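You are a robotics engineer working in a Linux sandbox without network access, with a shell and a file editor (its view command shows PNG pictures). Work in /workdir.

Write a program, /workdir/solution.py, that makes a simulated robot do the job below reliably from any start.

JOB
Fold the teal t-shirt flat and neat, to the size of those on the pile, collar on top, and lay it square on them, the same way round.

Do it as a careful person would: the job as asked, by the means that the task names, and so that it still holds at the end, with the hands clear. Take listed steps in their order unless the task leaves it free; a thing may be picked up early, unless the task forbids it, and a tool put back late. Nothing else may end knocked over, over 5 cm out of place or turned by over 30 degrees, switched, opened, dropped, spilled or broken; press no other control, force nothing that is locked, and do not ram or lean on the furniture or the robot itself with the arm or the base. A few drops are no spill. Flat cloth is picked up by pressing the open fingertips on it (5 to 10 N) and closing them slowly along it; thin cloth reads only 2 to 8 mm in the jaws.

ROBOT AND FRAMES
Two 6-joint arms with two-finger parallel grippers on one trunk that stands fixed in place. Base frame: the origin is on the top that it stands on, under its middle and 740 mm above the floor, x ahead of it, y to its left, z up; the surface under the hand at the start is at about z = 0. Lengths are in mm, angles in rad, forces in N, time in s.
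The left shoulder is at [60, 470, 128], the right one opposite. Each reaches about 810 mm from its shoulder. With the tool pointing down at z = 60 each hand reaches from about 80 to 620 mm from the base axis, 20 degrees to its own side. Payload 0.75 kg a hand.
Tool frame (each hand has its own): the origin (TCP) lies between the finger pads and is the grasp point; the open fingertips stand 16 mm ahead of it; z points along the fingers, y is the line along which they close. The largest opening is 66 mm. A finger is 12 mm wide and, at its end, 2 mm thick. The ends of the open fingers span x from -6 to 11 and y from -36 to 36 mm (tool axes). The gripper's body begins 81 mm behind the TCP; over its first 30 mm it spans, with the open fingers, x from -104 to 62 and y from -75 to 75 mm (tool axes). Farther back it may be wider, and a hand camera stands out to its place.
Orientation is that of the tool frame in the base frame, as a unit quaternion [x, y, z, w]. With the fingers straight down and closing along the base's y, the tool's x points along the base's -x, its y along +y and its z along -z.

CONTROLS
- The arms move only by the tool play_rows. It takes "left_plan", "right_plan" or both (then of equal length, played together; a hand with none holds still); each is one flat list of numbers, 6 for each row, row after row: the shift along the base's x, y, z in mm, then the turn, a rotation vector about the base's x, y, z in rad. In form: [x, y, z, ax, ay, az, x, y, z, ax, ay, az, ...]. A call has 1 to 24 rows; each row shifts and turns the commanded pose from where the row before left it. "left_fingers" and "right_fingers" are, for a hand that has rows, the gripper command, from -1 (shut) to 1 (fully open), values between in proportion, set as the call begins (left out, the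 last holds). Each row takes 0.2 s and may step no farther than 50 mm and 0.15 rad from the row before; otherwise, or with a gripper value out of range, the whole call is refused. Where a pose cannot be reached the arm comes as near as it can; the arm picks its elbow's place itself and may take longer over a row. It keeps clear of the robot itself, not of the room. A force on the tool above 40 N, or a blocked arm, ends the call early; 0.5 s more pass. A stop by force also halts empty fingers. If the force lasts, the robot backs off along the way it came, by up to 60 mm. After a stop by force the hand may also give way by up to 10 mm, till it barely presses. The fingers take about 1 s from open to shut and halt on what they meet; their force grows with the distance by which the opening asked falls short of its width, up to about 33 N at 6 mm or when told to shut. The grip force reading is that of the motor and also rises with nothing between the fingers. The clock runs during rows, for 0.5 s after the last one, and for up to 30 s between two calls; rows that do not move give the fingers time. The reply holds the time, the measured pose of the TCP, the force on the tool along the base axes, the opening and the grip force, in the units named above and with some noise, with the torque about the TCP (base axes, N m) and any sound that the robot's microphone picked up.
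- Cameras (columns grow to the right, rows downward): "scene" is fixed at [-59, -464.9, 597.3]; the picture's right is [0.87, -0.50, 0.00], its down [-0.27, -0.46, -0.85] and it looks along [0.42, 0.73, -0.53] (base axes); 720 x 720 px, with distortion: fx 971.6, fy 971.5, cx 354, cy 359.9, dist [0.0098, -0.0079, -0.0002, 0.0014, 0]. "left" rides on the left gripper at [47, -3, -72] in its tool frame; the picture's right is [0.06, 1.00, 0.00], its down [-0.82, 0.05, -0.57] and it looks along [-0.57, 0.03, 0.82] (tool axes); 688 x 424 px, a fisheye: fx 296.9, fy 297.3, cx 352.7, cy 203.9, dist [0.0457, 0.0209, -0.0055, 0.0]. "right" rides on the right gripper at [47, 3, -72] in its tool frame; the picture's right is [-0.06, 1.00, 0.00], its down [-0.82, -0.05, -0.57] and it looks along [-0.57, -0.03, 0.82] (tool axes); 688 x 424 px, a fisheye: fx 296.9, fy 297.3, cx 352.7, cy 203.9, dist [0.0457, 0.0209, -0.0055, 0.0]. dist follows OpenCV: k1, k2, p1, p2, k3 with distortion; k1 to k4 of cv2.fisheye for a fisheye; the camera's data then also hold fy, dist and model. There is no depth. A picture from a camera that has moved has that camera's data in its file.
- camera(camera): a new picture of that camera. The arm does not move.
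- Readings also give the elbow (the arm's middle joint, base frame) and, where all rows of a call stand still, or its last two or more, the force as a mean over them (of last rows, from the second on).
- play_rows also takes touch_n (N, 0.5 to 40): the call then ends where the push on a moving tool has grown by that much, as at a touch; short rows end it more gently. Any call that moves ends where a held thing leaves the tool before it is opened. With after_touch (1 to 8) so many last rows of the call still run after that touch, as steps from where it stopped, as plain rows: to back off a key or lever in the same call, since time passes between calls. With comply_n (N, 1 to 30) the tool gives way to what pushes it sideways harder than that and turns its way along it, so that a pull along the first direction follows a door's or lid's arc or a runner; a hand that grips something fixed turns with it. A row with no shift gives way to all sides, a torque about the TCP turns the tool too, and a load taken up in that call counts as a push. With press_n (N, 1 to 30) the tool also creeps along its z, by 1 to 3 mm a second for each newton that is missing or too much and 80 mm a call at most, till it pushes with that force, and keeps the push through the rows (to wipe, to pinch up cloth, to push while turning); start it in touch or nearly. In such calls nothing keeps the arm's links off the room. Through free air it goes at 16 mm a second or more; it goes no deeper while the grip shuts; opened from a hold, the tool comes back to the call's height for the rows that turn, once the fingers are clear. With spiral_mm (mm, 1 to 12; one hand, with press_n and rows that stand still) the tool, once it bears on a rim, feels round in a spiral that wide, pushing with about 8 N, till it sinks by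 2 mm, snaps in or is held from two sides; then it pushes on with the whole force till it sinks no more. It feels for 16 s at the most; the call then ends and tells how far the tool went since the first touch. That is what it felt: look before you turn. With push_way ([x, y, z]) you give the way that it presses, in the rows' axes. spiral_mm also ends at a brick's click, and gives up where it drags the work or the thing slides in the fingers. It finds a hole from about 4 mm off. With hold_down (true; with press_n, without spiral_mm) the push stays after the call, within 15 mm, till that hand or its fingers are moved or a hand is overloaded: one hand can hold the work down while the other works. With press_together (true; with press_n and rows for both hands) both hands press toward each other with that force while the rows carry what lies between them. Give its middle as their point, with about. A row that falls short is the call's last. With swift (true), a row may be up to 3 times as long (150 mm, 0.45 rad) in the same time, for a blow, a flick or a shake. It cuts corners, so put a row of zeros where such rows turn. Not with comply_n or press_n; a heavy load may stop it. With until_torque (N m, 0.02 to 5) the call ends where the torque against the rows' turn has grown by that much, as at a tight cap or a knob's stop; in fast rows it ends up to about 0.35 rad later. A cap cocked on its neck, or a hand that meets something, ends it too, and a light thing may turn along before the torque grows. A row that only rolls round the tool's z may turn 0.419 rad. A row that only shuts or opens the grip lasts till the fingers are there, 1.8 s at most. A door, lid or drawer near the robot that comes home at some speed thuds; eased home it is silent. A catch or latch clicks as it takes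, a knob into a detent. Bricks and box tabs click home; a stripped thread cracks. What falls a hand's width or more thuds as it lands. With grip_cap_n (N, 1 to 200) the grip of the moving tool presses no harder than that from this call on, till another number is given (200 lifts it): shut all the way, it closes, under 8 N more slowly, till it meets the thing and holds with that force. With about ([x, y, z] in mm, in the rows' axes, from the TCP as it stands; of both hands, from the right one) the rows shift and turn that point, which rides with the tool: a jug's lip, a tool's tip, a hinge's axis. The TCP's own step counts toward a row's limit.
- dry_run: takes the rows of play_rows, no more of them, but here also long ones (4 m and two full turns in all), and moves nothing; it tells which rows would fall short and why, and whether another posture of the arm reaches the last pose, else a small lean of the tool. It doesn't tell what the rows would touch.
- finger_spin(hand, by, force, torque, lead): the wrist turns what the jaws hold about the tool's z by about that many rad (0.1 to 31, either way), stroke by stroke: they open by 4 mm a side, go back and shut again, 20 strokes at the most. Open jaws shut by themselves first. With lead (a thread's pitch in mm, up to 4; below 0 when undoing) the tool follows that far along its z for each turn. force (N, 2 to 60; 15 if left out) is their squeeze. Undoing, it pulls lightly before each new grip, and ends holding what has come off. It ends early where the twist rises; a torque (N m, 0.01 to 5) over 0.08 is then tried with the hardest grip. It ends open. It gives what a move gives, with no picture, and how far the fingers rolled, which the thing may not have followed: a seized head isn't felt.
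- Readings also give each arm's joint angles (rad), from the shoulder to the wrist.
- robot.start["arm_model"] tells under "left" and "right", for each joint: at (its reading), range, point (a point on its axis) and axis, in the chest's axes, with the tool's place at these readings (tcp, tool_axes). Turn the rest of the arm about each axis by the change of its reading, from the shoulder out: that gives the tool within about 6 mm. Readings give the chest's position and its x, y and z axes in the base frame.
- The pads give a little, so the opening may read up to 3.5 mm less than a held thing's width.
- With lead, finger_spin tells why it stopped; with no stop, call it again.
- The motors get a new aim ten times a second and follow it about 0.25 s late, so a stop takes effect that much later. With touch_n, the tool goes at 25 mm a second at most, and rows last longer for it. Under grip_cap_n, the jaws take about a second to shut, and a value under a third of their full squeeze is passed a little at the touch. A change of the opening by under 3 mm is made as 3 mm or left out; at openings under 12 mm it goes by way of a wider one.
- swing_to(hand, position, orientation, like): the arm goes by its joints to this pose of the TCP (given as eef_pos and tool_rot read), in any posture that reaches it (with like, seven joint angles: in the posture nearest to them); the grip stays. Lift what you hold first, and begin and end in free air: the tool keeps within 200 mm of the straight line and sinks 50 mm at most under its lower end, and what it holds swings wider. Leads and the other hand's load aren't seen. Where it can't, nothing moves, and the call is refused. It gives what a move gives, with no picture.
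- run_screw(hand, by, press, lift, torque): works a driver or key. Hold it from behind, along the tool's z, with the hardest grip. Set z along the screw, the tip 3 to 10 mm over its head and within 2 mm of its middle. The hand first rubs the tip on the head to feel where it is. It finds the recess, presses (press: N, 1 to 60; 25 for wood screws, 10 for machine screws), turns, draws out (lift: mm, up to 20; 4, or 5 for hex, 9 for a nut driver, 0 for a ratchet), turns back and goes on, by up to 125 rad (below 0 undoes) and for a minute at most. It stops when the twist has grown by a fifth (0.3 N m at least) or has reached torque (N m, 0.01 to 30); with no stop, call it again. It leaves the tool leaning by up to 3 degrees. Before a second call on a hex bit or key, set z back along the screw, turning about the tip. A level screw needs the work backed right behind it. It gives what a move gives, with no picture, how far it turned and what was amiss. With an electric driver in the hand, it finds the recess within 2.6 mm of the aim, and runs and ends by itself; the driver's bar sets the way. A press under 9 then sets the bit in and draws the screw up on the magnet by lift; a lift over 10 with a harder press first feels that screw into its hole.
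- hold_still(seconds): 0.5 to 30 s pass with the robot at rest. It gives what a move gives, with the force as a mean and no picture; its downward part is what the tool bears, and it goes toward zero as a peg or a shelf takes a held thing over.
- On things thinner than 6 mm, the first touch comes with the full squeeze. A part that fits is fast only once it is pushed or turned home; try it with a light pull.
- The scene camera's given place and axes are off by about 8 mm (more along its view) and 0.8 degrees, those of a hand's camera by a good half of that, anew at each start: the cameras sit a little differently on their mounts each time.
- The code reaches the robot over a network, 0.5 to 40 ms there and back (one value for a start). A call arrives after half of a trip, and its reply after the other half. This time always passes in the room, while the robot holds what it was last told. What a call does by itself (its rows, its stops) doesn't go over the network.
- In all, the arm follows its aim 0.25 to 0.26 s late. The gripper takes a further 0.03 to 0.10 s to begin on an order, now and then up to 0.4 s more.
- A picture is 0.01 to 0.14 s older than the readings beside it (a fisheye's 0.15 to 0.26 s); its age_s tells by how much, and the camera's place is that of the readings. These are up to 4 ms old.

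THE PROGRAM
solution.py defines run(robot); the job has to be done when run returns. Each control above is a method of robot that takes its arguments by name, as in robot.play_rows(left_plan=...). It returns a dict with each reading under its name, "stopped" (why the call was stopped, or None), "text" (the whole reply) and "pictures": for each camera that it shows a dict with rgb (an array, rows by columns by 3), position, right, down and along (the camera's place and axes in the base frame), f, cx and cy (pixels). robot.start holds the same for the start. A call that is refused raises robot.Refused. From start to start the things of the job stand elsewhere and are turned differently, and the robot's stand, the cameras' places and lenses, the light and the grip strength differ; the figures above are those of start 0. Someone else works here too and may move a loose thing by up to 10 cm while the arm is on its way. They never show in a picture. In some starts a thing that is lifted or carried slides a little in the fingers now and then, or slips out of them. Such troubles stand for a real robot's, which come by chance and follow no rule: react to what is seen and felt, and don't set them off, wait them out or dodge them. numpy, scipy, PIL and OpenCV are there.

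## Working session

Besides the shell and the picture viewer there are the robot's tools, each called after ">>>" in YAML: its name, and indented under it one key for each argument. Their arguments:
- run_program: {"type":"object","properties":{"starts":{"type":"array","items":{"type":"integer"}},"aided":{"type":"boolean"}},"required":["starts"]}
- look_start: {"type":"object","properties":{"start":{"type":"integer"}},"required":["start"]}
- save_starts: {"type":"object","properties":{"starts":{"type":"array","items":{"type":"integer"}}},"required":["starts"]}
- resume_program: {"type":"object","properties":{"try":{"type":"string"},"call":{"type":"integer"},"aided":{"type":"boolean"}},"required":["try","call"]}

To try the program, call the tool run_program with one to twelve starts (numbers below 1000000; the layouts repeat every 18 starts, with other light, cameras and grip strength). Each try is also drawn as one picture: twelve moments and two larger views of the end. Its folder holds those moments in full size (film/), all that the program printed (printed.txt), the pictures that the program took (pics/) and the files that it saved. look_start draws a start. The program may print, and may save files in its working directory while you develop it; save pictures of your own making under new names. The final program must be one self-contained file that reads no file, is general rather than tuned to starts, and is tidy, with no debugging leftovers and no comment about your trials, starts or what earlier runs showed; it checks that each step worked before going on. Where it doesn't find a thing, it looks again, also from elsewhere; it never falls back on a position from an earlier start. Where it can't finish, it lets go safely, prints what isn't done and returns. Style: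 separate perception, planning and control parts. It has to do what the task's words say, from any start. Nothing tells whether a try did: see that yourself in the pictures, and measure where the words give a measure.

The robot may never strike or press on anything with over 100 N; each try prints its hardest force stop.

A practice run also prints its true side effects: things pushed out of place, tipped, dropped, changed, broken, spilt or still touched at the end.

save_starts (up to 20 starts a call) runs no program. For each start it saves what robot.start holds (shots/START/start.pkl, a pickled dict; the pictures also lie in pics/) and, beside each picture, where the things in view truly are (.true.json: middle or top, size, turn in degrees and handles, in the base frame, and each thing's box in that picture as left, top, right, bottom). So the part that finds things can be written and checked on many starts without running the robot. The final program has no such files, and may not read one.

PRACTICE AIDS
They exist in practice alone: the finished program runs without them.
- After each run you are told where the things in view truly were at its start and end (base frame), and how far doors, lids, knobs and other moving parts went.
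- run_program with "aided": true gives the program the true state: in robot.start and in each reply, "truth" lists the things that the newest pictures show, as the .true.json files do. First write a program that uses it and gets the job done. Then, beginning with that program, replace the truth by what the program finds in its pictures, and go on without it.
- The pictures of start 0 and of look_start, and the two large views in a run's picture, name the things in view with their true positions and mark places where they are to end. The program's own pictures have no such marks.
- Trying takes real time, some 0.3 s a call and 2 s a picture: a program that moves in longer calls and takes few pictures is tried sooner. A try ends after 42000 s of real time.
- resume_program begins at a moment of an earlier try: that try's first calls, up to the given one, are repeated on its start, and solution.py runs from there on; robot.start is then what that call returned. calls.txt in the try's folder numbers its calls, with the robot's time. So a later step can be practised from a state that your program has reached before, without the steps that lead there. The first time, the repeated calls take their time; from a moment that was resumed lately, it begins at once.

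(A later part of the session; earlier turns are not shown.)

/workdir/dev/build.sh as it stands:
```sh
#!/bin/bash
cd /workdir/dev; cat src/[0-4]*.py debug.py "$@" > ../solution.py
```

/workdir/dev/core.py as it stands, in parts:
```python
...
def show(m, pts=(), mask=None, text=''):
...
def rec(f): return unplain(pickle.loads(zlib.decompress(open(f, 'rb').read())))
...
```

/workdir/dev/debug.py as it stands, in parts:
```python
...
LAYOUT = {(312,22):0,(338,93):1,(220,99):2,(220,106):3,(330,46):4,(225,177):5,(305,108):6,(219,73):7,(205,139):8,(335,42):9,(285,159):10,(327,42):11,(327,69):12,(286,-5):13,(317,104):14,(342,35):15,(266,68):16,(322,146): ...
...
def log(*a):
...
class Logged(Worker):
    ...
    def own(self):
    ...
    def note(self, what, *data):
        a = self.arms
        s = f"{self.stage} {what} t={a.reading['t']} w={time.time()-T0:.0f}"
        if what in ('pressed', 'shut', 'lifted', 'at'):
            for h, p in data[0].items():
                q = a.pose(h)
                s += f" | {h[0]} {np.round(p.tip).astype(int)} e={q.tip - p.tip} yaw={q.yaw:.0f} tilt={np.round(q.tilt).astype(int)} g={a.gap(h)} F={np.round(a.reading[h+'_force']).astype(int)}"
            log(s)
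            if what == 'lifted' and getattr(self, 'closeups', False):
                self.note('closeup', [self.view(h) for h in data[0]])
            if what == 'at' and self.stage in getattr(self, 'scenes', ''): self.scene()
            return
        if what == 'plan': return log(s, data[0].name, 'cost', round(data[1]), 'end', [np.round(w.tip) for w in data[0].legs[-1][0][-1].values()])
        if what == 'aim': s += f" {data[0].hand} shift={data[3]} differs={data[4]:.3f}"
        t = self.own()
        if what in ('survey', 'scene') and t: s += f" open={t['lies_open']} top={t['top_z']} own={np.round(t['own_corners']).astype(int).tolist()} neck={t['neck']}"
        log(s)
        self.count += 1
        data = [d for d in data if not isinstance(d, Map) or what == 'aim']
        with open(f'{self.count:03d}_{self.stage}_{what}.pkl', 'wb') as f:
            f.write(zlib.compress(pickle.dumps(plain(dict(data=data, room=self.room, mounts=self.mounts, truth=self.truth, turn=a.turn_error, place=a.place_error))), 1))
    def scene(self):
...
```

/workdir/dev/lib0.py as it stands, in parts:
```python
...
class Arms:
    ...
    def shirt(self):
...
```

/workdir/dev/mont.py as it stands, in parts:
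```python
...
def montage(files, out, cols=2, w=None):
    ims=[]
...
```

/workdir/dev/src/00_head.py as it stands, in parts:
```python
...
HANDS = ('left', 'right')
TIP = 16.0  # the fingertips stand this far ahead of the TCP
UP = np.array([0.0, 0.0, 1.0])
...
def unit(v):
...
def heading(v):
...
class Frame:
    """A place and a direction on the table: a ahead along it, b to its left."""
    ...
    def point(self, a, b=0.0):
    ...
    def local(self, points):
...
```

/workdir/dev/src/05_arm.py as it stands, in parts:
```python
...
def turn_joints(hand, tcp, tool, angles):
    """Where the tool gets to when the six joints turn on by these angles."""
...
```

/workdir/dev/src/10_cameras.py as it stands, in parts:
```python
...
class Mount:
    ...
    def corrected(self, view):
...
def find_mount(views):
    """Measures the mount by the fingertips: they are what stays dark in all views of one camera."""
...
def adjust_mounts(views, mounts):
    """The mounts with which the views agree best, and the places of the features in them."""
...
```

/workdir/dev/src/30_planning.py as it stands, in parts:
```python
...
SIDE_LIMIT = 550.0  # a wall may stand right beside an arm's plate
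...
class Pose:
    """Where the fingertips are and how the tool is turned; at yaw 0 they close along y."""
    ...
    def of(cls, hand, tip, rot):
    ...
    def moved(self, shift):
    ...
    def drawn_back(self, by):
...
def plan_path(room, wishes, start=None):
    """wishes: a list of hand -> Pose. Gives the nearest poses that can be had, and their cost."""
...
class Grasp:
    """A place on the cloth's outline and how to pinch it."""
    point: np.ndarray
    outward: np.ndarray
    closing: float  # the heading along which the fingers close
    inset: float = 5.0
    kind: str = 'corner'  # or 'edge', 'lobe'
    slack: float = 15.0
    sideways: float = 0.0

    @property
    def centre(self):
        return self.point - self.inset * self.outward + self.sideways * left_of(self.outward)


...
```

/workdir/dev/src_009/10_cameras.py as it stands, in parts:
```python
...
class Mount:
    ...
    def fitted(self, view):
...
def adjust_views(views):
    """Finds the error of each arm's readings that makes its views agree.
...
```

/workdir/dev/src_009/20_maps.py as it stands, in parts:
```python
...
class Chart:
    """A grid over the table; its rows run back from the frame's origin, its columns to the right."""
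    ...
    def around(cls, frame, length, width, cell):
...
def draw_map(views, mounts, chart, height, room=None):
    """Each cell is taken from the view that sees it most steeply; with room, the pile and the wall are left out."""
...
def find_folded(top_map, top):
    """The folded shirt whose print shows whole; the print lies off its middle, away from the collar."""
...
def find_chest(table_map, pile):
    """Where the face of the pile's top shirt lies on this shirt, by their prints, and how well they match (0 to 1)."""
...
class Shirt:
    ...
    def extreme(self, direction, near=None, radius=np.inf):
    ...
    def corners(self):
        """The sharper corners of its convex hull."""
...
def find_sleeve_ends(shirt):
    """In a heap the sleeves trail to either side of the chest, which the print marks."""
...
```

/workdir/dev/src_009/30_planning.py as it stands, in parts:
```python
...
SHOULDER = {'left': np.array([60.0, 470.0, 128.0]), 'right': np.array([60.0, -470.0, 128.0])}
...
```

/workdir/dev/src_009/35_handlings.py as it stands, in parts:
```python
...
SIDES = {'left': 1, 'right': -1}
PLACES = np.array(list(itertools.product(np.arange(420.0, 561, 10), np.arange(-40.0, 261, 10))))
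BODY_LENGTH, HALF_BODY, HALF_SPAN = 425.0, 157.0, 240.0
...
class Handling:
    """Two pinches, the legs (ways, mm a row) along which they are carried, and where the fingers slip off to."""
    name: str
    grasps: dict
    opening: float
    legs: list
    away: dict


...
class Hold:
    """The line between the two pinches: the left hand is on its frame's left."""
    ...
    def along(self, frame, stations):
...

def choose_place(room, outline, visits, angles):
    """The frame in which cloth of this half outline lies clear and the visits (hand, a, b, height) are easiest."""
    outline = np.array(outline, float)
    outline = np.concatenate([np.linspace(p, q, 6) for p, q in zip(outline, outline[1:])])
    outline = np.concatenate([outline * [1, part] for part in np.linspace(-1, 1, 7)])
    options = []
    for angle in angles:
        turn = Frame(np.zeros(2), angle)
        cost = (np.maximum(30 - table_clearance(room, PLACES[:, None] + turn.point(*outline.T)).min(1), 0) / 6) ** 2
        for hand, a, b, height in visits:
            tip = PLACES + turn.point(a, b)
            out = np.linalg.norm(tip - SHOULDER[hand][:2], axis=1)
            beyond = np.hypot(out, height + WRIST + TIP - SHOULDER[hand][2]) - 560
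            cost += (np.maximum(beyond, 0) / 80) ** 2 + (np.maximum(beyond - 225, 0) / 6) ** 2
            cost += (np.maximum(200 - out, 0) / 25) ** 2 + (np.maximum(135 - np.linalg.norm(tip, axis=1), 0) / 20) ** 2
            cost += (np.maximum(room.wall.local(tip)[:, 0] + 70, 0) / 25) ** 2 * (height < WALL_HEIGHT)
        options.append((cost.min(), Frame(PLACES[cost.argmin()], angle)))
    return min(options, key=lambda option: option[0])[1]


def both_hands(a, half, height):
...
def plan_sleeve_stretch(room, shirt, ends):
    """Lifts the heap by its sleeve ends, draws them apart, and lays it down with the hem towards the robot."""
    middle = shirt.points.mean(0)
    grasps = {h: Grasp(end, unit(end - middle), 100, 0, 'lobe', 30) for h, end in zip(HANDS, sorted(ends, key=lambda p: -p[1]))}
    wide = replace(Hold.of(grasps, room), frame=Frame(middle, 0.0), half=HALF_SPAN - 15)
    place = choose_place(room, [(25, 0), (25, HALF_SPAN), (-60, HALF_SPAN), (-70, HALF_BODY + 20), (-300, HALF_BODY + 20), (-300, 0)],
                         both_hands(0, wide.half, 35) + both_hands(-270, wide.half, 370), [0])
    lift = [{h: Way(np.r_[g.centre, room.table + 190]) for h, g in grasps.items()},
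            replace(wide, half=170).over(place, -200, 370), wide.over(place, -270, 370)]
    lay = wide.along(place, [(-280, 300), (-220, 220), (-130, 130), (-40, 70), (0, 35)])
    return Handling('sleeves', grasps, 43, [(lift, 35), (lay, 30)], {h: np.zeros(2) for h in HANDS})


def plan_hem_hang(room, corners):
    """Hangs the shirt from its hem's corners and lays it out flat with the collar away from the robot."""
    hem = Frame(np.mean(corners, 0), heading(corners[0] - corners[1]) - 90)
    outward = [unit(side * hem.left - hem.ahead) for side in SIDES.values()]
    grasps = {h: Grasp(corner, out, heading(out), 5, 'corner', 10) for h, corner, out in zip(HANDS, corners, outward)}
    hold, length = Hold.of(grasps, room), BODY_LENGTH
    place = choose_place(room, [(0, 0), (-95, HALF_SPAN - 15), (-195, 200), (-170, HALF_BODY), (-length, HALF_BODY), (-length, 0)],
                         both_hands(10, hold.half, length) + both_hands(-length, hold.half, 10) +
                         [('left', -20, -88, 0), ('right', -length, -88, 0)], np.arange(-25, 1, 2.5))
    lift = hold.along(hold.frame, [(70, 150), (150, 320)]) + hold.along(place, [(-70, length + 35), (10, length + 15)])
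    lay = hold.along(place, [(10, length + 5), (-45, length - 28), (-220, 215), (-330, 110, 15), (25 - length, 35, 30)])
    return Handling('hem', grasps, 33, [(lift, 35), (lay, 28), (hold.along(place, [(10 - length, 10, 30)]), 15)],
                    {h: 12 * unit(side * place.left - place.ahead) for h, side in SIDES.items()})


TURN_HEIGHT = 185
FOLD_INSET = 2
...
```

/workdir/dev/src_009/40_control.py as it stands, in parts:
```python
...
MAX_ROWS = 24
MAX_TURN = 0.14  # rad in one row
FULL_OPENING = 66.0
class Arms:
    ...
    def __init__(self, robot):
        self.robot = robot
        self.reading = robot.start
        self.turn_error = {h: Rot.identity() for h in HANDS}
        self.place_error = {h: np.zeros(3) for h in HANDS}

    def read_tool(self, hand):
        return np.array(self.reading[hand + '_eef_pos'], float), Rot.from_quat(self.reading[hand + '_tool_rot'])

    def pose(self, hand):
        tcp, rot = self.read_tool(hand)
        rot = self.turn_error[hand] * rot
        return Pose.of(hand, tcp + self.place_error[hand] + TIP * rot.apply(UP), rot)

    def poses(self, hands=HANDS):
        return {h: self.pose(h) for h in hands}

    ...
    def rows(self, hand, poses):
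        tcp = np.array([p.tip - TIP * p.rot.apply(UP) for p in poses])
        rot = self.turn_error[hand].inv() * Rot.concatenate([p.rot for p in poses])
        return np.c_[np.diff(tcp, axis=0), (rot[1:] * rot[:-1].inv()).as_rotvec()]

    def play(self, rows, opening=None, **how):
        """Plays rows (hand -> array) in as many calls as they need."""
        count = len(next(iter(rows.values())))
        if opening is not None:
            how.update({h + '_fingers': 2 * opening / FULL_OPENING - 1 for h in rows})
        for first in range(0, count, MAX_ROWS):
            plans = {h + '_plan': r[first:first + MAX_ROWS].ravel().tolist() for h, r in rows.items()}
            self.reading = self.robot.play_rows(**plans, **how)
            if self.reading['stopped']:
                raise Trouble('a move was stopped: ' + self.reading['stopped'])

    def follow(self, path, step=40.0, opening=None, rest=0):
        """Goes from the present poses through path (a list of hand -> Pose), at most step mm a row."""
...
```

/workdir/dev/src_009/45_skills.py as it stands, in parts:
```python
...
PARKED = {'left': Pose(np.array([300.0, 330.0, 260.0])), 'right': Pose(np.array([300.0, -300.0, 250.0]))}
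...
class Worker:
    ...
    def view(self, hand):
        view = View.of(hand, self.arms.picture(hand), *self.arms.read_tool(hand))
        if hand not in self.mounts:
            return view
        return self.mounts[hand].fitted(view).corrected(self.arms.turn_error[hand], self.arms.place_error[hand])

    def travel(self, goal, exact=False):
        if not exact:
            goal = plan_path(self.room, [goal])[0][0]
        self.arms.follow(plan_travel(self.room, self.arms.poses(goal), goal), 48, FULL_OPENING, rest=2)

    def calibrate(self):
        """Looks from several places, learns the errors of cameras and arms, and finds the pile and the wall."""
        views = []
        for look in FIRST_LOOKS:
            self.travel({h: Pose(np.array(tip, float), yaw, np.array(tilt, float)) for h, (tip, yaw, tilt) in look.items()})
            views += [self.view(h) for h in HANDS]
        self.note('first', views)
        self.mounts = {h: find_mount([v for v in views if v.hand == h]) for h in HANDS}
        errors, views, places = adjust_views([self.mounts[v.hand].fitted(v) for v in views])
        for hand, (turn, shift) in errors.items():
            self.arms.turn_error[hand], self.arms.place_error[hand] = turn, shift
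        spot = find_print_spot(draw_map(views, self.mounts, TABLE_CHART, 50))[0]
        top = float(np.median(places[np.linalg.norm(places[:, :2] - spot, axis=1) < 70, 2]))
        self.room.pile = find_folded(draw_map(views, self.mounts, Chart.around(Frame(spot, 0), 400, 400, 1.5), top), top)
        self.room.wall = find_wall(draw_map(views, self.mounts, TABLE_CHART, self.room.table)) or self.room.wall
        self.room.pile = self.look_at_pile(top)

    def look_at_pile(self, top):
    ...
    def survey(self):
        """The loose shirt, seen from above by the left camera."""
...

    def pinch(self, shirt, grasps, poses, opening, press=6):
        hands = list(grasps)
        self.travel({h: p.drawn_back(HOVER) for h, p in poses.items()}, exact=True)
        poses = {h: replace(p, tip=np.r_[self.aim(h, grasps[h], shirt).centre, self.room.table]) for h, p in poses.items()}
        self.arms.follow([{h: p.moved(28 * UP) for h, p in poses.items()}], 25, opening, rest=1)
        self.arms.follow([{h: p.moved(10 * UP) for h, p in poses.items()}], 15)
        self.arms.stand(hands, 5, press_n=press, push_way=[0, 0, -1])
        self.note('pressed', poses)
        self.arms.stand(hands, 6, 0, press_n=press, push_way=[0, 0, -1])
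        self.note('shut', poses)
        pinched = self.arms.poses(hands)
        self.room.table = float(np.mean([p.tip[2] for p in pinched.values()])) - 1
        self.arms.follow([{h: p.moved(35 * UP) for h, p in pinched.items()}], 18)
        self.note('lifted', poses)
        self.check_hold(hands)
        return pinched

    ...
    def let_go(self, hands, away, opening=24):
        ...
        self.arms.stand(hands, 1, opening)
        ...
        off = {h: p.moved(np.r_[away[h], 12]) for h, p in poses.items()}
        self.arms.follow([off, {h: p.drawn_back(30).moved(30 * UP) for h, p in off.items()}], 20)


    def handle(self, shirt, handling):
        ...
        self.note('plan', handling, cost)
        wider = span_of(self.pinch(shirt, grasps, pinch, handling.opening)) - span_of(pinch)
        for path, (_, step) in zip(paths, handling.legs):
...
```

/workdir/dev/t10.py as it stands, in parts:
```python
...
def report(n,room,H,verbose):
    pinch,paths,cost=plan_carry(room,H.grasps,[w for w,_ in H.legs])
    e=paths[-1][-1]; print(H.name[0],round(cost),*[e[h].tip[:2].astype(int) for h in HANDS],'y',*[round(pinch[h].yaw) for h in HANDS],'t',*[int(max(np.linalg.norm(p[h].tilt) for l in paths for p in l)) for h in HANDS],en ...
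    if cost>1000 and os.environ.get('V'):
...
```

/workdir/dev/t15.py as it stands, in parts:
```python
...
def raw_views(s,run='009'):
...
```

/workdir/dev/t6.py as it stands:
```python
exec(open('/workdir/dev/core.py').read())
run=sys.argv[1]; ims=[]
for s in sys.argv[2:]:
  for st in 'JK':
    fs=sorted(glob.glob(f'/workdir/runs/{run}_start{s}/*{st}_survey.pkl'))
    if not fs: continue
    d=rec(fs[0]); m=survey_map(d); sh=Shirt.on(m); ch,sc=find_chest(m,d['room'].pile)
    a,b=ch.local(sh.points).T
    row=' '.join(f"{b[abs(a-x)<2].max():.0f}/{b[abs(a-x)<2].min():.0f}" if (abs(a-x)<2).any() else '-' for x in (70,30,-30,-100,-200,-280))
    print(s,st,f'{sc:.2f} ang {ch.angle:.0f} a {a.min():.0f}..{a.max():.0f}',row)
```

```bash
cd /workdir/dev && python3 t6.py 009 0 1 2 3 4 6 7 9 11 16; python3 t3.py 009 K_survey 0 1 2 3 4 6 7 9; grep '^J\|^K' ../runs/009_start3/log.txt | cut -c1-230
```

```text
0 J 0.99 ang -19 a -328..107 120/-115 181/-188 169/-207 153/-156 159/-146 170/-133
0 K 1.04 ang 5 a -332..110 99/-94 99/-98 100/-99 106/-97 105/-96 104/-89
1 J 1.06 ang -16 a -326..112 129/-127 194/-189 190/-202 159/-159 163/-158 163/-158
1 K 1.07 ang 7 a -332..113 110/-94 113/-99 118/-95 119/-95 105/-89 87/-81
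2 J 0.99 ang -14 a -316..105 130/-111 197/-185 188/-198 165/-151 173/-143 176/-136
2 K 1.03 ang 5 a -317..104 93/-96 96/-108 100/-107 100/-103 82/-98 63/-91
3 J 1.05 ang -2 a -345..129 174/-114 198/-196 182/-202 170/-158 176/-138 188/-129
3 K 1.08 ang 9 a -342..128 85/-112 91/-112 99/-106 108/-103 122/-97 130/-71
4 J 0.98 ang -15 a -327..117 148/-123 197/-181 203/-218 161/-144 178/-130 194/-119
4 K 1.01 ang 6 a -327..112 112/-86 116/-86 116/-89 118/-90 124/-79 118/-75
6 J 1.04 ang -11 a -325..107 125/-122 184/-186 177/-218 163/-158 167/-154 169/-146
6 K 1.07 ang 6 a -332..102 102/-82 102/-84 100/-85 103/-86 98/-86 106/-87
7 J 1.02 ang -7 a -337..115 156/-130 204/-189 199/-200 162/-140 170/-179 142/-175
7 K 1.06 ang 6 a -341..120 99/-68 111/-74 118/-78 119/-92 101/-90 88/-88
9 J 1.03 ang -16 a -330..110 141/-112 197/-178 191/-205 158/-154 162/-150 164/-148
9 K 1.08 ang 7 a -334..124 92/-102 97/-101 104/-100 105/-97 98/-87 84/-81
11 J 1.04 ang -18 a -331..110 125/-121 190/-186 184/-202 159/-159 171/-152 180/-144
11 K 1.03 ang 9 a -338..105 109/-86 109/-84 114/-80 119/-79 121/-72 124/-75
16 J 1.04 ang 0 a -304..110 138/-100 202/-192 198/-210 162/-156 164/-154 160/-152
16 K 1.05 ang 7 a -317..108 80/-104 84/-103 88/-100 91/-101 91/-99 91/-97
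J survey t=118.9 w=530 open=0.91 top=30.0 own=[[140, 200, 4], [104, -82, 0], [412, -137, -5], [434, 190, -5]] neck=[533.0, 12.0, -4.0]
J plan t=118.9 w=534 sides cost 913 end [array([525.,  21.,  12.]), array([107., -15.,  12.])]
J aim t=131.5 w=544 left shift=[-13.  12.] differs=0.010
J aim t=131.5 w=545 right shift=[ 11. -10.] differs=0.011
J pressed t=135.1 w=580 | l [495 -63  -4] e=[ 1.  -4.   1.8] yaw=-202 tilt=[ 39 -17] g=31.8 F=[-1  0  4] | r [116 -35  -4] e=[0.6 2.1 1.5] yaw=-7 tilt=[-12   2] g=32.2 F=[-1 -4 13]
J shut t=137.8 w=639 | l [495 -63  -4] e=[ 2.  -5.1  1.6] yaw=-202 tilt=[ 40 -17] g=2.2 F=[-5  7  8] | r [116 -35  -4] e=[0.9 2.1 1.3] yaw=-7 tilt=[-12   2] g=2.6 F=[0 0 9]
J lifted t=138.7 w=659 | l [495 -63  -4] e=[-2.   0.8  1.9] yaw=-202 tilt=[ 38 -15] g=2.2 F=[ 2 -1 -3] | r [116 -35  -4] e=[-0.7 -5.5 17.1] yaw=-7 tilt=[-13   0] g=2.6 F=[ 0  2 -4]
J closeup t=138.7 w=662
J at t=143.0 w=713 | l [512  38 366] e=[ 1.6 -1.  -1.1] yaw=-190 tilt=[ 40 -40] g=2.2 F=[ 8 -8  4] | r [117   4 366] e=[ 1.2  4.6 -6.9] yaw=5 tilt=[ 0 23] g=2.2 F=[ 2 10  8]
J at t=146.6 w=745 | l [498 200 181] e=[-1.6  4.9  7.1] yaw=-190 tilt=[17  0] g=2.2 F=[-6  5 -3] | r [103 166 181] e=[0.6 0.5 0.4] yaw=5 tilt=[ 0 32] g=2.2 F=[ -1 -11  -2]
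J at t=149.6 w=773 | l [512  40  36] e=[-2.3 -0.2  0.6] yaw=-190 tilt=[22 -2] g=2.2 F=[ 2 -3  2] | r [117   6  36] e=[-4.  -0.7 -2.7] yaw=5 tilt=[-11  29] g=2.2 F=[ 3  6 -3]
J at t=150.7 w=784 | l [513  20  12] e=[0.4 1.1 2.2] yaw=-190 tilt=[29 -2] g=2.2 F=[-1  1  2] | r [119 -14  12] e=[ 1.2 -0.1  2.9] yaw=5 tilt=[-3 23] g=2.2 F=[ 2  5 -2]
K survey t=167.7 w=814 open=0.57 top=20.0 own=[[99, 124, -4], [112, 9, -2], [427, 110, 0], [425, 46, -5]] neck=[522.0, 110.0, -4.0]
K plan t=167.7 w=817 stack cost 513 end [array([  98., -128.,   73.]), array([  30., -311.,   73.])]
K aim t=175.7 w=823 left shift=[1. 8.] differs=0.026
K aim t=175.7 w=823 right shift=[-1.  9.] differs=0.045
K pressed t=179.3 w=843 | l [296 177  -3] e=[ 0.6 -1.3  3.2] yaw=99 tilt=[0 0] g=50.0 F=[ 0  0 11] | r [323  -5  -3] e=[2.9 4.4 2.3] yaw=99 tilt=[-1 10] g=50.0 F=[0 2 6]
K shut t=185.8 w=967 | l [296 177  -3] e=[ 0.5 -1.6  3.2] yaw=99 tilt=[0 0] g=5.9 F=[0 1 8] | r [323  -5  -3] e=[4.4 4.9 2.1] yaw=99 tilt=[-1 10] g=6.7 F=[0 0 9]
K lifted t=187.2 w=997 | l [296 177  -3] e=[-5.2  4.7 24.3] yaw=99 tilt=[-1  1] g=5.2 F=[ 0 -1 -3] | r [323  -5  -3] e=[-0.  -0.7 13.8] yaw=99 tilt=[-2  8] g=6.3 F=[ 1  2 -4]
K closeup t=187.2 w=999
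K at t=195.0 w=1139 | l [ 326 -218  302] e=[  2.9  -6.7 -18.7] yaw=70 tilt=[  0 -79] g=4.4 F=[  7 -13  -1] | r [ 261 -392  302] e=[0.3 0.5 1. ] yaw=70 tilt=[0 0] g=5.9 F=[4 4 4]
K scene top=318.0 own=[[304, -259, 109], [247, -392, 106], [283, -335, 162], [270, -288, 149]] neck=[311.0, -332.0, 105.0]
K at t=199.9 w=1239 | l [ 124 -143  101] e=[-3.2  5.  10. ] yaw=69 tilt=[ -8 -25] g=4.4 F=[-3  8 -2] | r [  59 -317  101] e=[-0.7 -3.2 -2.8] yaw=70 tilt=[ 1 -9] g=5.9 F=[ 0 -2  0]
K scene top=127.0 own=[[250, -215, 59], [199, -365, 57], [187, -303, 64], [194, -244, 58]] neck=[266.0, -287.0, 55.0]
K at t=201.3 w=1267 | l [  97 -133   73] e=[ 4.2 -1.4  3. ] yaw=70 tilt=[  0 -16] g=4.4 F=[ 0 11 -1] | r [  32 -307   73] e=[0.2 2.4 0.1] yaw=69 tilt=[0 0] g=5.9 F=[1 4 0]
K scene top=92.0 own=[[246, -217, 59], [180, -373, 59], [182, -305, 61], [192, -245, 58]] neck=[244.0, -294.0, 56.0]
```

View /workdir/tmp/m.jpg

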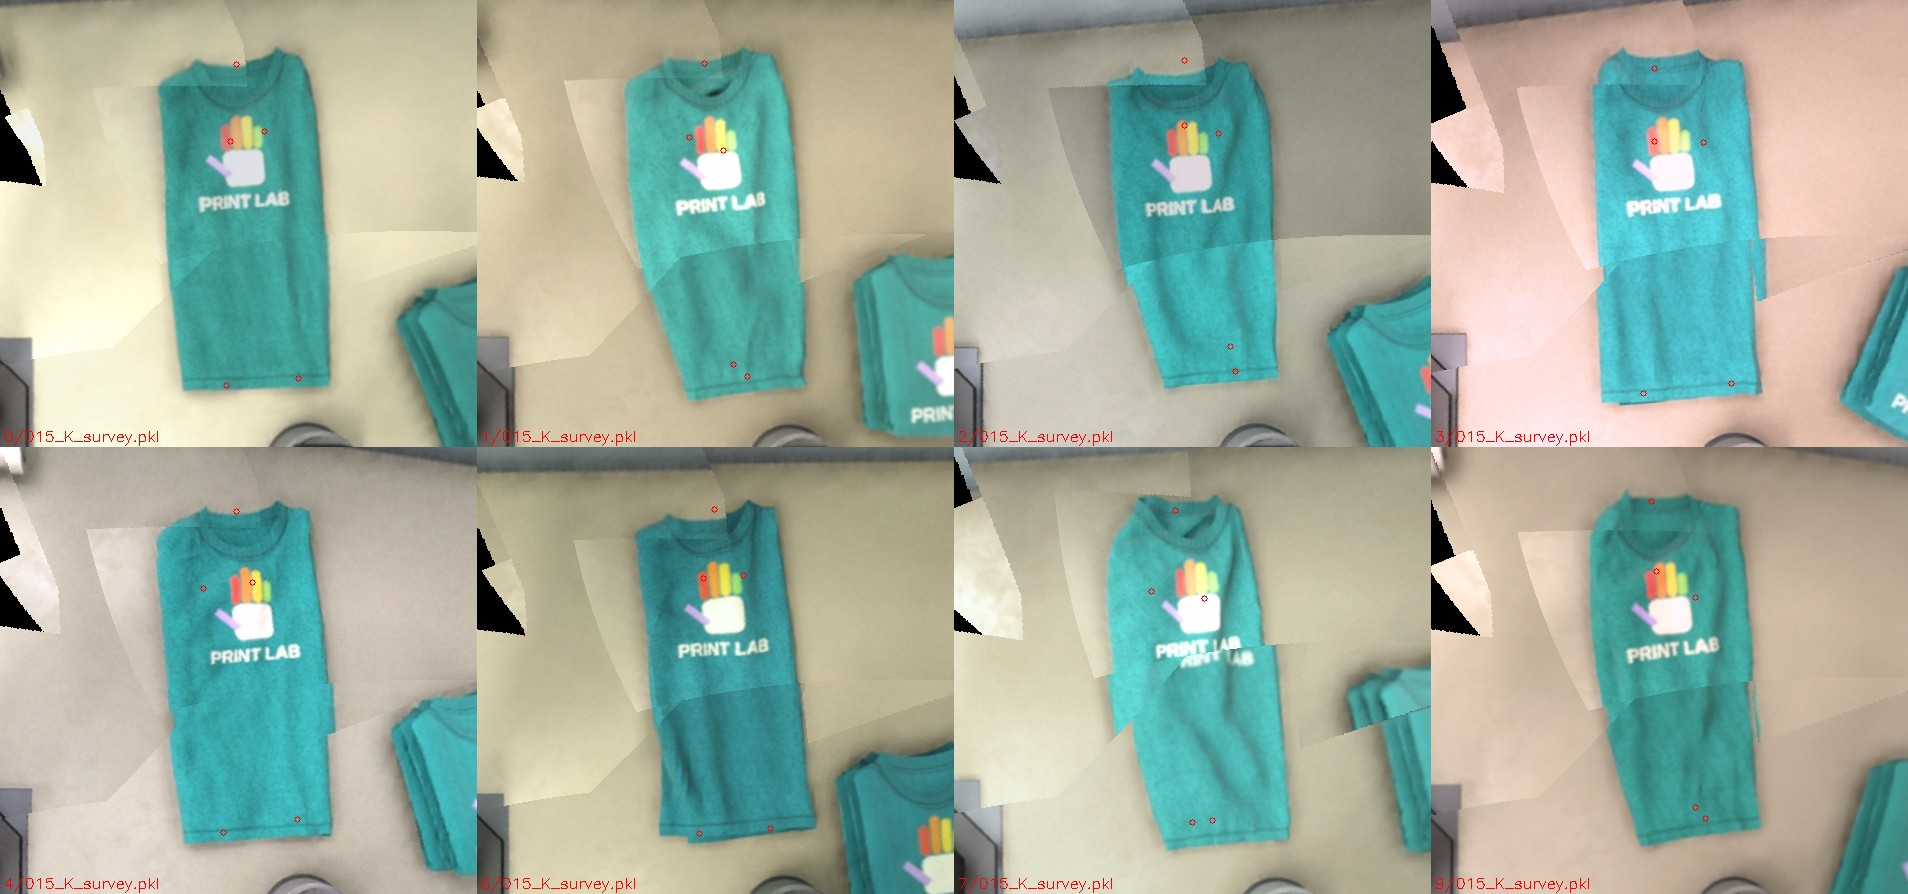

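```bash
cd /workdir/dev && python3 - <<'EOF'
exec(open('/workdir/dev/core.py').read())
d=rec('/workdir/runs/009_start3/019_Z_pile.pkl')
for t in d['truth']:
    if 'shirt' in t['name']: print(t)
ims=[]
exec(open('/workdir/dev/t15.py').read().split("if __name__")[0])
for s in (0,3,7,9):
    views,mounts,a=raw_views(s); m,pl=adjust_mounts(views[:11],mounts); p=a['room'].pile
    top=np.median(pl[np.linalg.norm(pl[:,:2]-p.frame.origin,axis=1)<70,2])
    M=draw_map([m[v.hand].corrected(v) for v in views[8:11]],m,Chart.around(p.frame,300,300,.7),top); q=find_folded(M,top); print(s,q.length,q.width,top)
    ims.append(show(M,[(q.frame.point(i*q.length/2,j*q.width/2),(0,0,255)) for i in (-1,0,1) for j in (-1,0,1)],False))
montage(ims,'/workdir/tmp/m.jpg',4)
EOF
```

```text
{'name': 'teal t-shirt', 'centre': [142.0, -250.0, 64.0], 'corners': [[175.0, -394.0, 57.0], [278.0, -202.0, 66.0], [98.0, -123.0, 74.0], [17.0, -304.0, 74.0]], 'top_z': 90.0, 'own_corners': [[248.0, -218.0, 59.0], [183.0, -374.0, 59.0], [183.0, -306.0, 60.0], [194.0, -246.0, 58.0]], 'lies_open': 0.33, 'neck': [246.0, -295.0, 55.0]}
{'name': 'folded teal t-shirt', 'centre': [153.0, -257.0, 42.0], 'corners': [[196.0, -379.0, 32.0], [274.0, -209.0, 49.0], [78.0, -146.0, 41.0], [19.0, -275.0, 42.0]], 'top_z': 53.0}
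{'name': 'folded teal t-shirt', 'centre': [159.0, -260.0, 23.0], 'corners': [[203.0, -381.0, 27.0], [277.0, -210.0, 30.0], [81.0, -152.0, 24.0], [25.0, -281.0, 25.0]], 'top_z': 33.0}
{'name': 'folded teal t-shirt', 'centre': [155.0, -252.0, 4.0], 'corners': [[194.0, -374.0, 10.0], [275.0, -208.0, 11.0], [83.0, -141.0, 7.0], [22.0, -267.0, 6.0]], 'top_z': 13.0}
0 212.14736300231 176.517160398825 52.251962300356766
3 213.28461818791345 178.14865647059594 49.50634175683933
7 213.39779235099678 177.89614463863745 51.14736005825682
9 212.5353048341085 176.95668598838606 56.07718967198741
```

View /workdir/tmp/m.jpg

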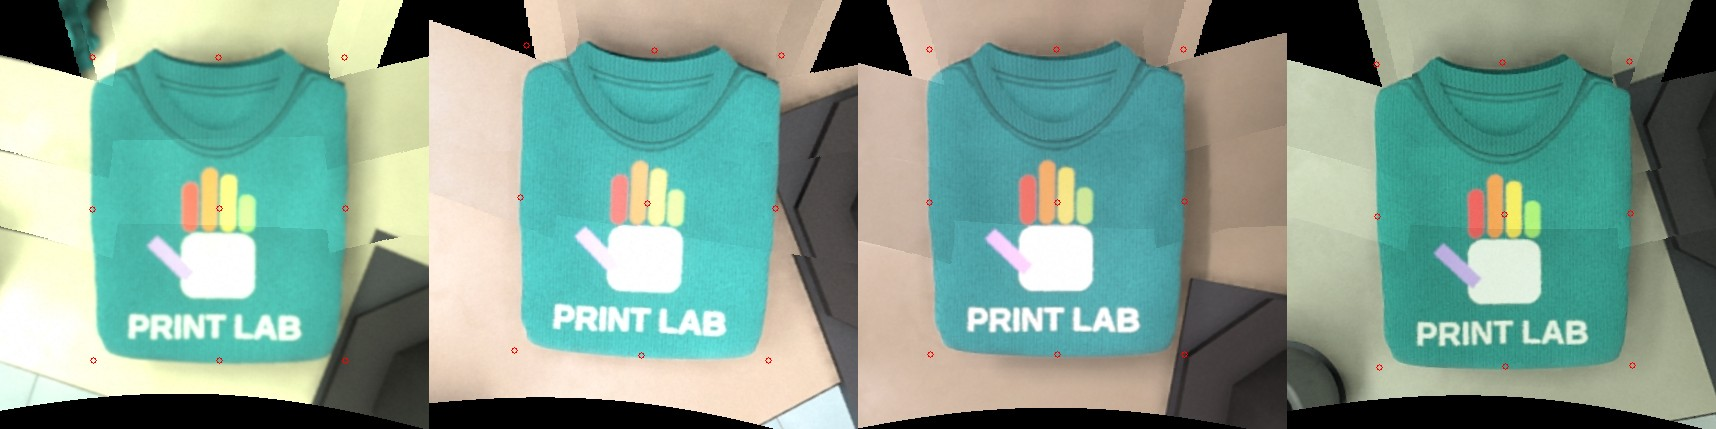

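```bash
cd /workdir/dev && python3 - <<'EOF'
def sub(p,*pairs):
    s=open(p).read()
    for a,b in pairs:
        assert a in s,(p,a)
        s=s.replace(a,b)
    open(p,'w').write(s)
open('/workdir/dev/ed.py','w').write('''def sub(p,*pairs):
    p='/workdir/dev/'+p; s=open(p).read()
    for a,b in pairs:
        assert a in s,(p,a)
        s=s.replace(a,b)
    open(p,'w').write(s)
def between(p,a,b,new):
    p='/workdir/dev/'+p; s=open(p).read(); i=s.index(a); j=s.index(b,i) if b else len(s)
    open(p,'w').write(s[:i]+new+s[j:])
''')
exec(open('/workdir/dev/ed.py').read())
between('src/40_control.py',"        self.turn_error =","    def read_tool","        self.offsets = {h: np.zeros(6) for h in HANDS}\n\n")
between('src/40_control.py',"        tcp, rot = self.read_tool(hand)","    def poses","""        tcp, tool = turn_joints(hand, *self.read_tool(hand), self.offsets[hand])
        return Pose.of(hand, tcp + TIP * tool.apply(UP), tool)

""")
between('src/40_control.py',"        tcp = np.array([p.tip - TIP","    def play","""        tool = Rot.concatenate([p.rot for p in poses])
        tcp, tool = turn_joints(hand, np.array([p.tip for p in poses]) - TIP * tool.apply(UP), tool, -self.offsets[hand])
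        return np.c_[np.diff(tcp, axis=0), (tool[1:] * tool[:-1].inv()).as_rotvec()]

""")
sub('src/40_control.py',("MAX_TURN = 0.14 ","MAX_TURN = 0.135 "))
sub('src/45_skills.py',("""        if hand not in self.mounts:
            return view
        return self.mounts[hand].fitted(view).corrected(self.arms.turn_error[hand], self.arms.place_error[hand])
""","""        return self.mounts[hand].corrected(view) if self.mounts else view
"""),("goal), 48, FULL","goal), 45, FULL"),
("""        self.mounts = {h: find_mount([v for v in views if v.hand == h]) for h in HANDS}
        errors, views, places = adjust_views([self.mounts[v.hand].fitted(v) for v in views])
        for hand, (turn, shift) in errors.items():
            self.arms.turn_error[hand], self.arms.place_error[hand] = turn, shift
""","""        self.mounts, places = adjust_mounts(views, {h: find_mount([v for v in views if v.hand == h]) for h in HANDS})
        self.arms.offsets = {h: mount.offsets for h, mount in self.mounts.items()}
        views = [self.mounts[v.hand].corrected(v) for v in views]
"""),
("def pinch(self, shirt, grasps, poses, opening, press=6):","def pinch(self, shirt, grasps, poses, press):"),
("for h, p in poses.items()}], 25, opening, rest=1)","for h, p in poses.items()}], 25, {h: g.opening for h, g in grasps.items()}, rest=1)"),
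("handling.opening","handling.press"))
sub('src/40_control.py',("""            how.update({h + '_fingers': 2 * opening / FULL_OPENING - 1 for h in rows})""","""            opening = opening if isinstance(opening, dict) else dict.fromkeys(rows, opening)
            how.update({h + '_fingers': 2 * opening[h] / FULL_OPENING - 1 for h in rows})"""))
sub('src/30_planning.py',("    inset: float = 5.0\n","    opening: float\n    inset: float = 5.0\n"))
sub('src/35_handlings.py',("    opening: float\n","    press: float\n"),
("unit(end - middle), 100, 0,","unit(end - middle), 100, 43, 0,"),("'sleeves', grasps, 43","'sleeves', grasps, 6"),
("heading(out), 5, 'corner'","heading(out), 33, 5, 'corner'"),("'hem', grasps, 33","'hem', grasps, 6"))
between('src/35_handlings.py',"TURN_HEIGHT = 185",None,'''FOLD = dict(half=83, inset=9, open=(40, 50), zig=42, press=7)


def plan_side_folds(room, shirt, chest, corners):
    """Hangs the shirt from its right fold line and lays it down in a zigzag, which tucks both sides under."""
    v = FOLD
    half, length = v['half'], BODY_LENGTH
    held = half - v['inset']
    hem = Frame(np.mean(corners, 0), heading(corners[0] - corners[1]) - 90)
    ends = [shirt.edge(chest.point(room.pile.length / 2 - 20, -held), chest.ahead, 45),
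            shirt.edge(hem.point(0, -held), -hem.ahead, 45)]
    line = unit(ends[0] - ends[1])
    grasps = {h: Grasp(end, side * line, heading(line) + 90, opening, 10, 'edge')
              for (h, side), end, opening in zip(SIDES.items(), ends, v['open'])}
    hold = Hold.of(grasps, room, 7)
    visits = [(hand, a, b, height) for hand, a in zip(HANDS, (-30, 10 - length))
              for b, height in ((-110, 360), (50, 170), (0, 100), (-half, 10))]
    strip = choose_place(room, [(0, 0), (0, half + 10), (-length, half + 10), (-length, 0)],
                         visits + both_hands(-length / 2, half, 0), np.arange(-10, 6, 2.5))
    place = Frame(strip.point(-10 - length / 2), strip.angle - 90)
    z = v['zig']
    lift = hold.along(hold.frame, [(-40, 130), (-90, 260)]) + hold.along(place, [(z + 10, 358), (z + 70, 358)])
    zig = hold.along(place, [(z + 65, 318), (z - 15, 243), (z - 93, 173)])
    zag = hold.along(place, [(-35, 140), (0, 90, -15), (held - 20, 40, -30)])
    return Handling('sides', grasps, v['press'], [(lift, 35), (zig, 25), (zag, 22), (hold.along(place, [(held + 2, 16, -30)]), 15)],
                    {h: 10 * place.ahead for h in HANDS})


STACK = dict(inset=12, open=66, drag=25, fold=9, pleat=22, press=9, speed=25)


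def plan_stacking(room, shirt, chest):
    """Lifts the strip at its middle, so that the halves hang back to back, and lays it on the pile, collar first."""
    pile, v = room.pile, STACK
    front = pile.length / 2
    edges = [shirt.edge(chest.point(-front - v['fold'], side * pile.width / 2), side * chest.left, 45) for side in SIDES.values()]
    grasps = {h: Grasp(edge, side * chest.left, chest.angle, v['open'], v['inset'], 'edge', 5)
              for (h, side), edge in zip(SIDES.items(), edges)}
    hold = Hold.of(grasps, room, 3)
    lift = hold.along(hold.frame, [(35, 90), (85, 175), (100, 260)])
    hold = replace(hold, floor=pile.top)
    hang = pile.length + v['fold'] - v['pleat']
    start = front + v['drag']
    lift += hold.along(pile.frame, [(start + 10, hang + 45)])
    lay = hold.along(pile.frame, [(start + 10, hang + 15), (start - 40, hang - 22), (0, front), (55 - front, 48)])
    end = hold.along(pile.frame, [(v['pleat'] - front, 20)])
    return Handling('stack', grasps, v['press'], [(lift, v['speed']), (lay, 0.8 * v['speed']), (end, 12)], {h: -10 * pile.frame.ahead for h in HANDS})
''')
sub('debug.py',(", turn=a.turn_error, place=a.place_error",""))
EOF
cat > e10.py <<'EOF'

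def hem_corners(shirt, f):
    return [shirt.extreme(unit(-f.ahead + s * f.left)) for s in (1, -1)]
K_VAR = [dict(inset=12), dict(inset=22), dict(inset=32), dict(inset=15, open=54, pleat=18, speed=42)]
J_VAR = [dict(open=(38, 48)), dict(open=(44, 56)), dict(open=(50, 66))]
ORDER = [0, 1, 2, 4, 6, 7, 9, 11, 5, 13, 3, 16]

def run(robot):
    W = Logged(robot); W.closeups = True; W.scenes = 'K'
    k = ORDER.index(LAYOUT[tuple(int(v) for v in W.own()['centre'][:2])])
    STACK.update(K_VAR[k % 4]); FOLD.update(J_VAR[k % 3])
    log('variant', FOLD, STACK)
    try:
        W.calibrate(); room = W.room
        log(room.table, room.wall, room.pile.frame, room.pile.length, room.pile.width, room.pile.top)
        W.stage = 'A'; shirt = W.survey()
        W.handle(shirt, plan_sleeve_stretch(room, shirt, find_sleeve_ends(shirt)))
        W.stage = 'B'; shirt = W.survey()
        W.handle(shirt, plan_hem_hang(room, hem_corners(shirt, Frame(np.zeros(2), 0.0))))
        W.stage = 'J'; shirt = W.survey(); chest, score = find_chest(shirt.map, room.pile)
        W.handle(shirt, plan_side_folds(room, shirt, chest, hem_corners(shirt, chest)))
        W.stage = 'K'; shirt = W.survey(); chest, score = find_chest(shirt.map, room.pile)
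        W.handle(shirt, plan_stacking(room, shirt, chest))
        W.stage = 'Z'; p = W.look_at_pile(room.pile.top + 18)
        log('final', room.pile.frame.local(p.frame.origin), p.frame.angle - room.pile.frame.angle, p.length, p.width)
        W.travel(PARKED); W.scene()
    except Trouble as e:
        log('TROUBLE', e); print(W.stage, e)
        W.scene()
EOF
./build.sh e10.py && (python3 fake2.py 5 9 & python3 fake2.py 3 4; wait); grep -h 'plan\|!!\|TROUBLE\|final' ../tmp/fake{3,4,5,9}/log.txt | cut -c1-150; python3 t10.py 0 1 2 3 4 5 6 7 8 9 10 11 12 13 14 15 16 17 | cut -d'|' -f2-
```

```text
5 t 164.6 cpu 34
9 t 172.6 cpu 37
3 t 171.9 cpu 37
4 t 168.9 cpu 37
A plan t=23.4 w=15 sleeves cost 101 end [array([480., 275.,  35.]), array([ 480., -175.,   35.])]
B plan t=60.5 w=21 hem cost 594 end [array([140., 215.,  10.]), array([114., -83.,  10.])]
J plan t=97.8 w=28 sides cost 745 end [array([516.,  52.,  16.]), array([114.,  17.,  16.])]
   !! J 123.5 left hand out of reach [500.  38. 101.] [ -0.9   1.2   0.2   0.3   1.6   2.4 603.6]
K plan t=136.5 w=34 stack cost 3232 end [array([ 101., -166.,   75.]), array([  50., -279.,   75.])]
final [ 7.1 -0.5] 0.15427038061590537 215.96015391206026 176.84904301099013
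A plan t=23.4 w=14 sleeves cost 178 end [array([470., 335.,  35.]), array([ 470., -115.,   35.])]
B plan t=60.9 w=21 hem cost 744 end [array([204., 357.,  10.]), array([89., 80., 10.])]
J plan t=97.5 w=28 sides cost 835 end [array([516.,  52.,  16.]), array([114.,  17.,  16.])]
   !! J 124.4 left hand out of reach [500.  38. 101.] [ -0.9   1.2   0.2   0.3   1.6   2.2 603.5]
K plan t=137.4 w=34 stack cost 486 end [array([  76., -170.,   75.]), array([ 118., -323.,   75.])]
final [ 5.2 -1.1] -0.42394073585339775 211.5104441565794 176.91543574806735
A plan t=24.8 w=15 sleeves cost 253 end [array([520., 405.,  35.]), array([520., -45.,  35.])]
B plan t=61.9 w=21 hem cost 793 end [array([227., 401.,  10.]), array([101., 130.,  10.])]
J plan t=99.2 w=25 sides cost 6391 end [array([516.,  53.,  16.]), array([114.,  17.,  16.])]
   !! J 104.8 right hand out of reach [145. 189.  40.] [  1.2   1.5   0.    0.7   1.4   1.9 606.2]
   !! J 105.7 right hand out of reach [145. 189.  22.] [  1.2   1.4   0.1   0.7   1.3   1.9 604.6]
   !! J 107.2 right hand out of reach [145. 189.  22.] [  1.2   1.4   0.1   0.7   1.3   1.9 604.6]
   !! J 108.9 right hand out of reach [145. 189.  13.] [  1.2   1.4   0.2   0.7   1.3   1.9 604. ]
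   !! J 109.8 right hand out of reach [145. 189.  48.] [  1.2   1.5   0.    0.7   1.4   1.9 607. ]
K plan t=131.5 w=31 stack cost 341 end [array([  97., -142.,   75.]), array([ 194., -272.,   75.])]
final [ 7. -1.] -0.2722096145289896 215.59574709929012 177.33959389825782
A plan t=24.0 w=14 sleeves cost 192 end [array([440., 285.,  35.]), array([ 440., -165.,   35.])]
B plan t=61.3 w=21 hem cost 551 end [array([105., 200.,  10.]), array([ 105., -100.,   10.])]
J plan t=97.5 w=28 sides cost 709 end [array([516.,  52.,  16.]), array([114.,  17.,  16.])]
   !! J 123.0 left hand out of reach [500.  38. 101.] [ -0.9   1.2   0.2   0.3   1.6   2.2 603.6]
K plan t=136.0 w=34 stack cost 793 end [array([  24., -151.,   75.]), array([ -15., -267.,   75.])]
final [ 7.4 -0.5] -0.1153227183508001 215.0519244282312 176.74879465080926

 s 831 [516  52] [112  17] y -202 -32 t 57 56 | s 513 [  24 -187] [  81 -334] y -85 -85 t 40 35 | 
 s 719 [516  52] [112  17] y -198 -22 t 56 48 | s 391 [  62 -107] [  73 -265] y 95 -85 t 40 35 | 
 s 800 [516  52] [112  17] y -202 -32 t 56 56 | s 480 [   6 -165] [  62 -312] y -85 -85 t 32 35 | 
 s 818 [516  52] [112  17] y -202 -32 t 56 56 | s 1839 [ 102 -148] [  38 -292] y 95 -85 t 80 46 | 
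 s 825 [516  52] [112  17] y -202 -32 t 56 56 | s 480 [  74 -171] [ 117 -323] y -85 -85 t 43 35 | 
 s 908 [516  52] [112  17] y -202 -37 t 57 64 | s 339 [  93 -148] [ 188 -274] y -85 -85 t 22 35 | 
 s 836 [516  52] [112  17] y -202 -32 t 57 56 | s 453 [  4 -97] [  21 -254] y 95 -85 t 40 35 | 
 s 806 [516  52] [112  17] y -202 -32 t 56 56 | s 500 [  99 -176] [ 126 -332] y 95 -85 t 56 35 | 
 s 822 [516  52] [112  17] y -202 -32 t 56 56 | s 433 [  34 -119] [  54 -275] y 95 -85 t 40 35 | 
 s 745 [516  52] [112  17] y -192 -2 t 57 32 | s 702 [  24 -132] [ -25 -282] y 95 -85 t 60 50 | 
 s 812 [516  52] [112  17] y -202 -32 t 56 56 | s 460 [  28 -178] [  91 -323] y -85 -85 t 32 35 | 
 s 798 [516  52] [112  17] y -202 -32 t 56 56 | s 503 [  27 -101] [   0 -256] y 95 -85 t 46 40 | 
 s 793 [516  52] [112  17] y -202 -32 t 56 56 | s 584 [  73 -106] [  17 -254] y 95 -85 t 58 40 | 
 s 725 [516  52] [112  17] y -8 -2 t 57 32 | s 602 [  64 -147] [  28 -301] y 95 -85 t 60 40 | 
 s 812 [516  52] [112  17] y -202 -32 t 56 56 | s 463 [  84 -160] [ 109 -316] y 95 -85 t 48 35 | 
 s 798 [516  52] [112  17] y -202 -32 t 56 56 | s 677 [  39 -120] [ -18 -266] y 95 -85 t 60 48 | 
 s 722 [516  52] [112  17] y -190 0 t 56 32 | s 617 [  77 -169] [  51 -325] y 95 -85 t 65 40 | 
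 s 791 [516  52] [112  17] y -198 -28 t 56 50 | s 358 [  81 -111] [ 129 -261] y -85 -85 t 28 35 | 
```

```bash
cd /workdir/dev && python3 - <<'EOF'
exec(open('/workdir/dev/ed.py').read())
sub('src/35_handlings.py',
('''def choose_place(room, outline, visits, angles):
    """The frame in which cloth of this half outline lies clear and the visits (hand, a, b, height) are easiest."""''',
'''def choose_place(room, outline, visits, angles, wrists=()):
    """The frame in which cloth of this half outline lies clear and the visits (hand, a, b, height) are easiest.

    wrists are places (hand, a, b) over which a wrist must get for the next pinch.
    """'''),
("        options.append((cost.min()","""        for hand, a, b in wrists:
            cost += (np.maximum(np.linalg.norm(PLACES + turn.point(a, b) - SHOULDER[hand][:2], axis=1) - 555, 0) / 8) ** 2
        options.append((cost.min()"""),
(""" +
                         [('left', -20, -88, 0), ('right', -length, -88, 0)], np.arange(-25, 1, 2.5))""",""",
                         np.arange(-25, 1, 2.5), [('left', -170, -75), ('right', 130 - length, -75)])"""))
sub('src/45_skills.py',("""        self.arms.follow([off, {h: p.drawn_back(30).moved(30 * UP) for h, p in off.items()}], 20)

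""","""        clear = plan_path(self.room, [{h: p.drawn_back(30).moved(30 * UP) for h, p in off.items()}])[0]
        self.arms.follow([off] + clear, 20)
"""))
sub('e10.py',("dict(inset=22), dict(inset=32)","dict(inset=19), dict(inset=27)"))
sub('t10.py',("print(H.name[0],round(cost),*[e[h].tip[:2].astype(int) for h in HANDS],'y',*[round(pinch[h].yaw) for h in HANDS],'t',*[int(max(np.linalg.norm(p[h].tilt) for l in paths for p in l)) for h in HANDS],end=' | ')","print(H.name[0],round(cost),*([e[h].tip[:2].astype(int) for h in HANDS] if H.name=='hem' else []),end=' | ')"))
EOF
python3 t10.py 0 1 2 3 4 5 6 7 8 > ../tmp/a.txt & python3 t10.py 9 10 11 12 13 14 15 16 17 > ../tmp/b.txt; wait; cat ../tmp/a.txt ../tmp/b.txt; ./build.sh e10.py && (python3 fake2.py 5 & python3 fake2.py 3; wait); grep -h 'plan\|!!\|TROUBLE\|final' ../tmp/fake{3,5}/log.txt | cut -c1-150
```

```text
 0 h 634 [118 227] [ 94 -54] | s 693 | s 513 | 
 1 h 688 [165 277] [104   1] | s 658 | s 391 | 
 2 h 688 [165 277] [104   1] | s 662 | s 480 | 
 3 h 580 [101 209] [ 89 -73] | s 700 | s 1839 | 
 4 h 610 [101 219] [ 89 -63] | s 683 | s 480 | 
 5 h 726 [155 307] [94 31] | s 647 | s 339 | 
 6 h 735 [175 294] [102  20] | s 681 | s 453 | 
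 7 h 573 [ 95 201] [ 95 -81] | s 679 | s 500 | 
 8 h 688 [165 277] [104   1] | s 686 | s 433 | 
 9 h 587 [ 95 201] [ 95 -81] | s 705 | s 702 | 
 10 h 650 [155 261] [106 -17] | s 656 | s 460 | 
 11 h 639 [137 244] [100 -36] | s 652 | s 503 | 
 12 h 633 [137 244] [100 -36] | s 649 | s 584 | 
 13 h 585 [ 95 201] [ 95 -81] | s 691 | s 602 | 
 14 h 586 [101 219] [ 89 -63] | s 681 | s 463 | 
 15 h 602 [101 209] [ 89 -73] | s 691 | s 677 | 
 16 h 576 [ 95 201] [ 95 -81] | s 688 | s 617 | 
 17 h 716 [175 304] [102  30] | s 686 | s 358 | 3 t 171.9 cpu 39
5 t 171.2 cpu 40
A plan t=23.4 w=15 sleeves cost 101 end [array([480., 275.,  35.]), array([ 480., -175.,   35.])]
B plan t=60.5 w=22 hem cost 569 end [array([102., 217.,  10.]), array([ 89., -81.,  10.])]
J plan t=97.4 w=30 sides cost 714 end [array([516.,  52.,  16.]), array([114.,  17.,  16.])]
K plan t=136.7 w=37 stack cost 3147 end [array([ 104., -161.,   75.]), array([  48., -284.,   75.])]
final [ 7.1 -0.5] 0.14099729144270157 215.9636437447785 176.82629003601372
A plan t=24.8 w=15 sleeves cost 253 end [array([520., 405.,  35.]), array([520., -45.,  35.])]
B plan t=61.9 w=22 hem cost 773 end [array([178., 332.,  10.]), array([100.,  43.,  10.])]
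J plan t=99.0 w=30 sides cost 759 end [array([516.,  52.,  16.]), array([114.,  17.,  16.])]
K plan t=138.3 w=37 stack cost 341 end [array([  97., -142.,   75.]), array([ 194., -272.,   75.])]
final [ 7. -1.] -0.2722096145289896 215.59574709929012 177.33959389825782
```

```bash
cd /workdir/dev && sed -i 's/ORDER = .*/ORDER = [0, 1, 2, 4, 6, 7, 9, 11, 3, 13, 5, 16]/' e10.py && ./build.sh e10.py
```

```text
(no output)
```

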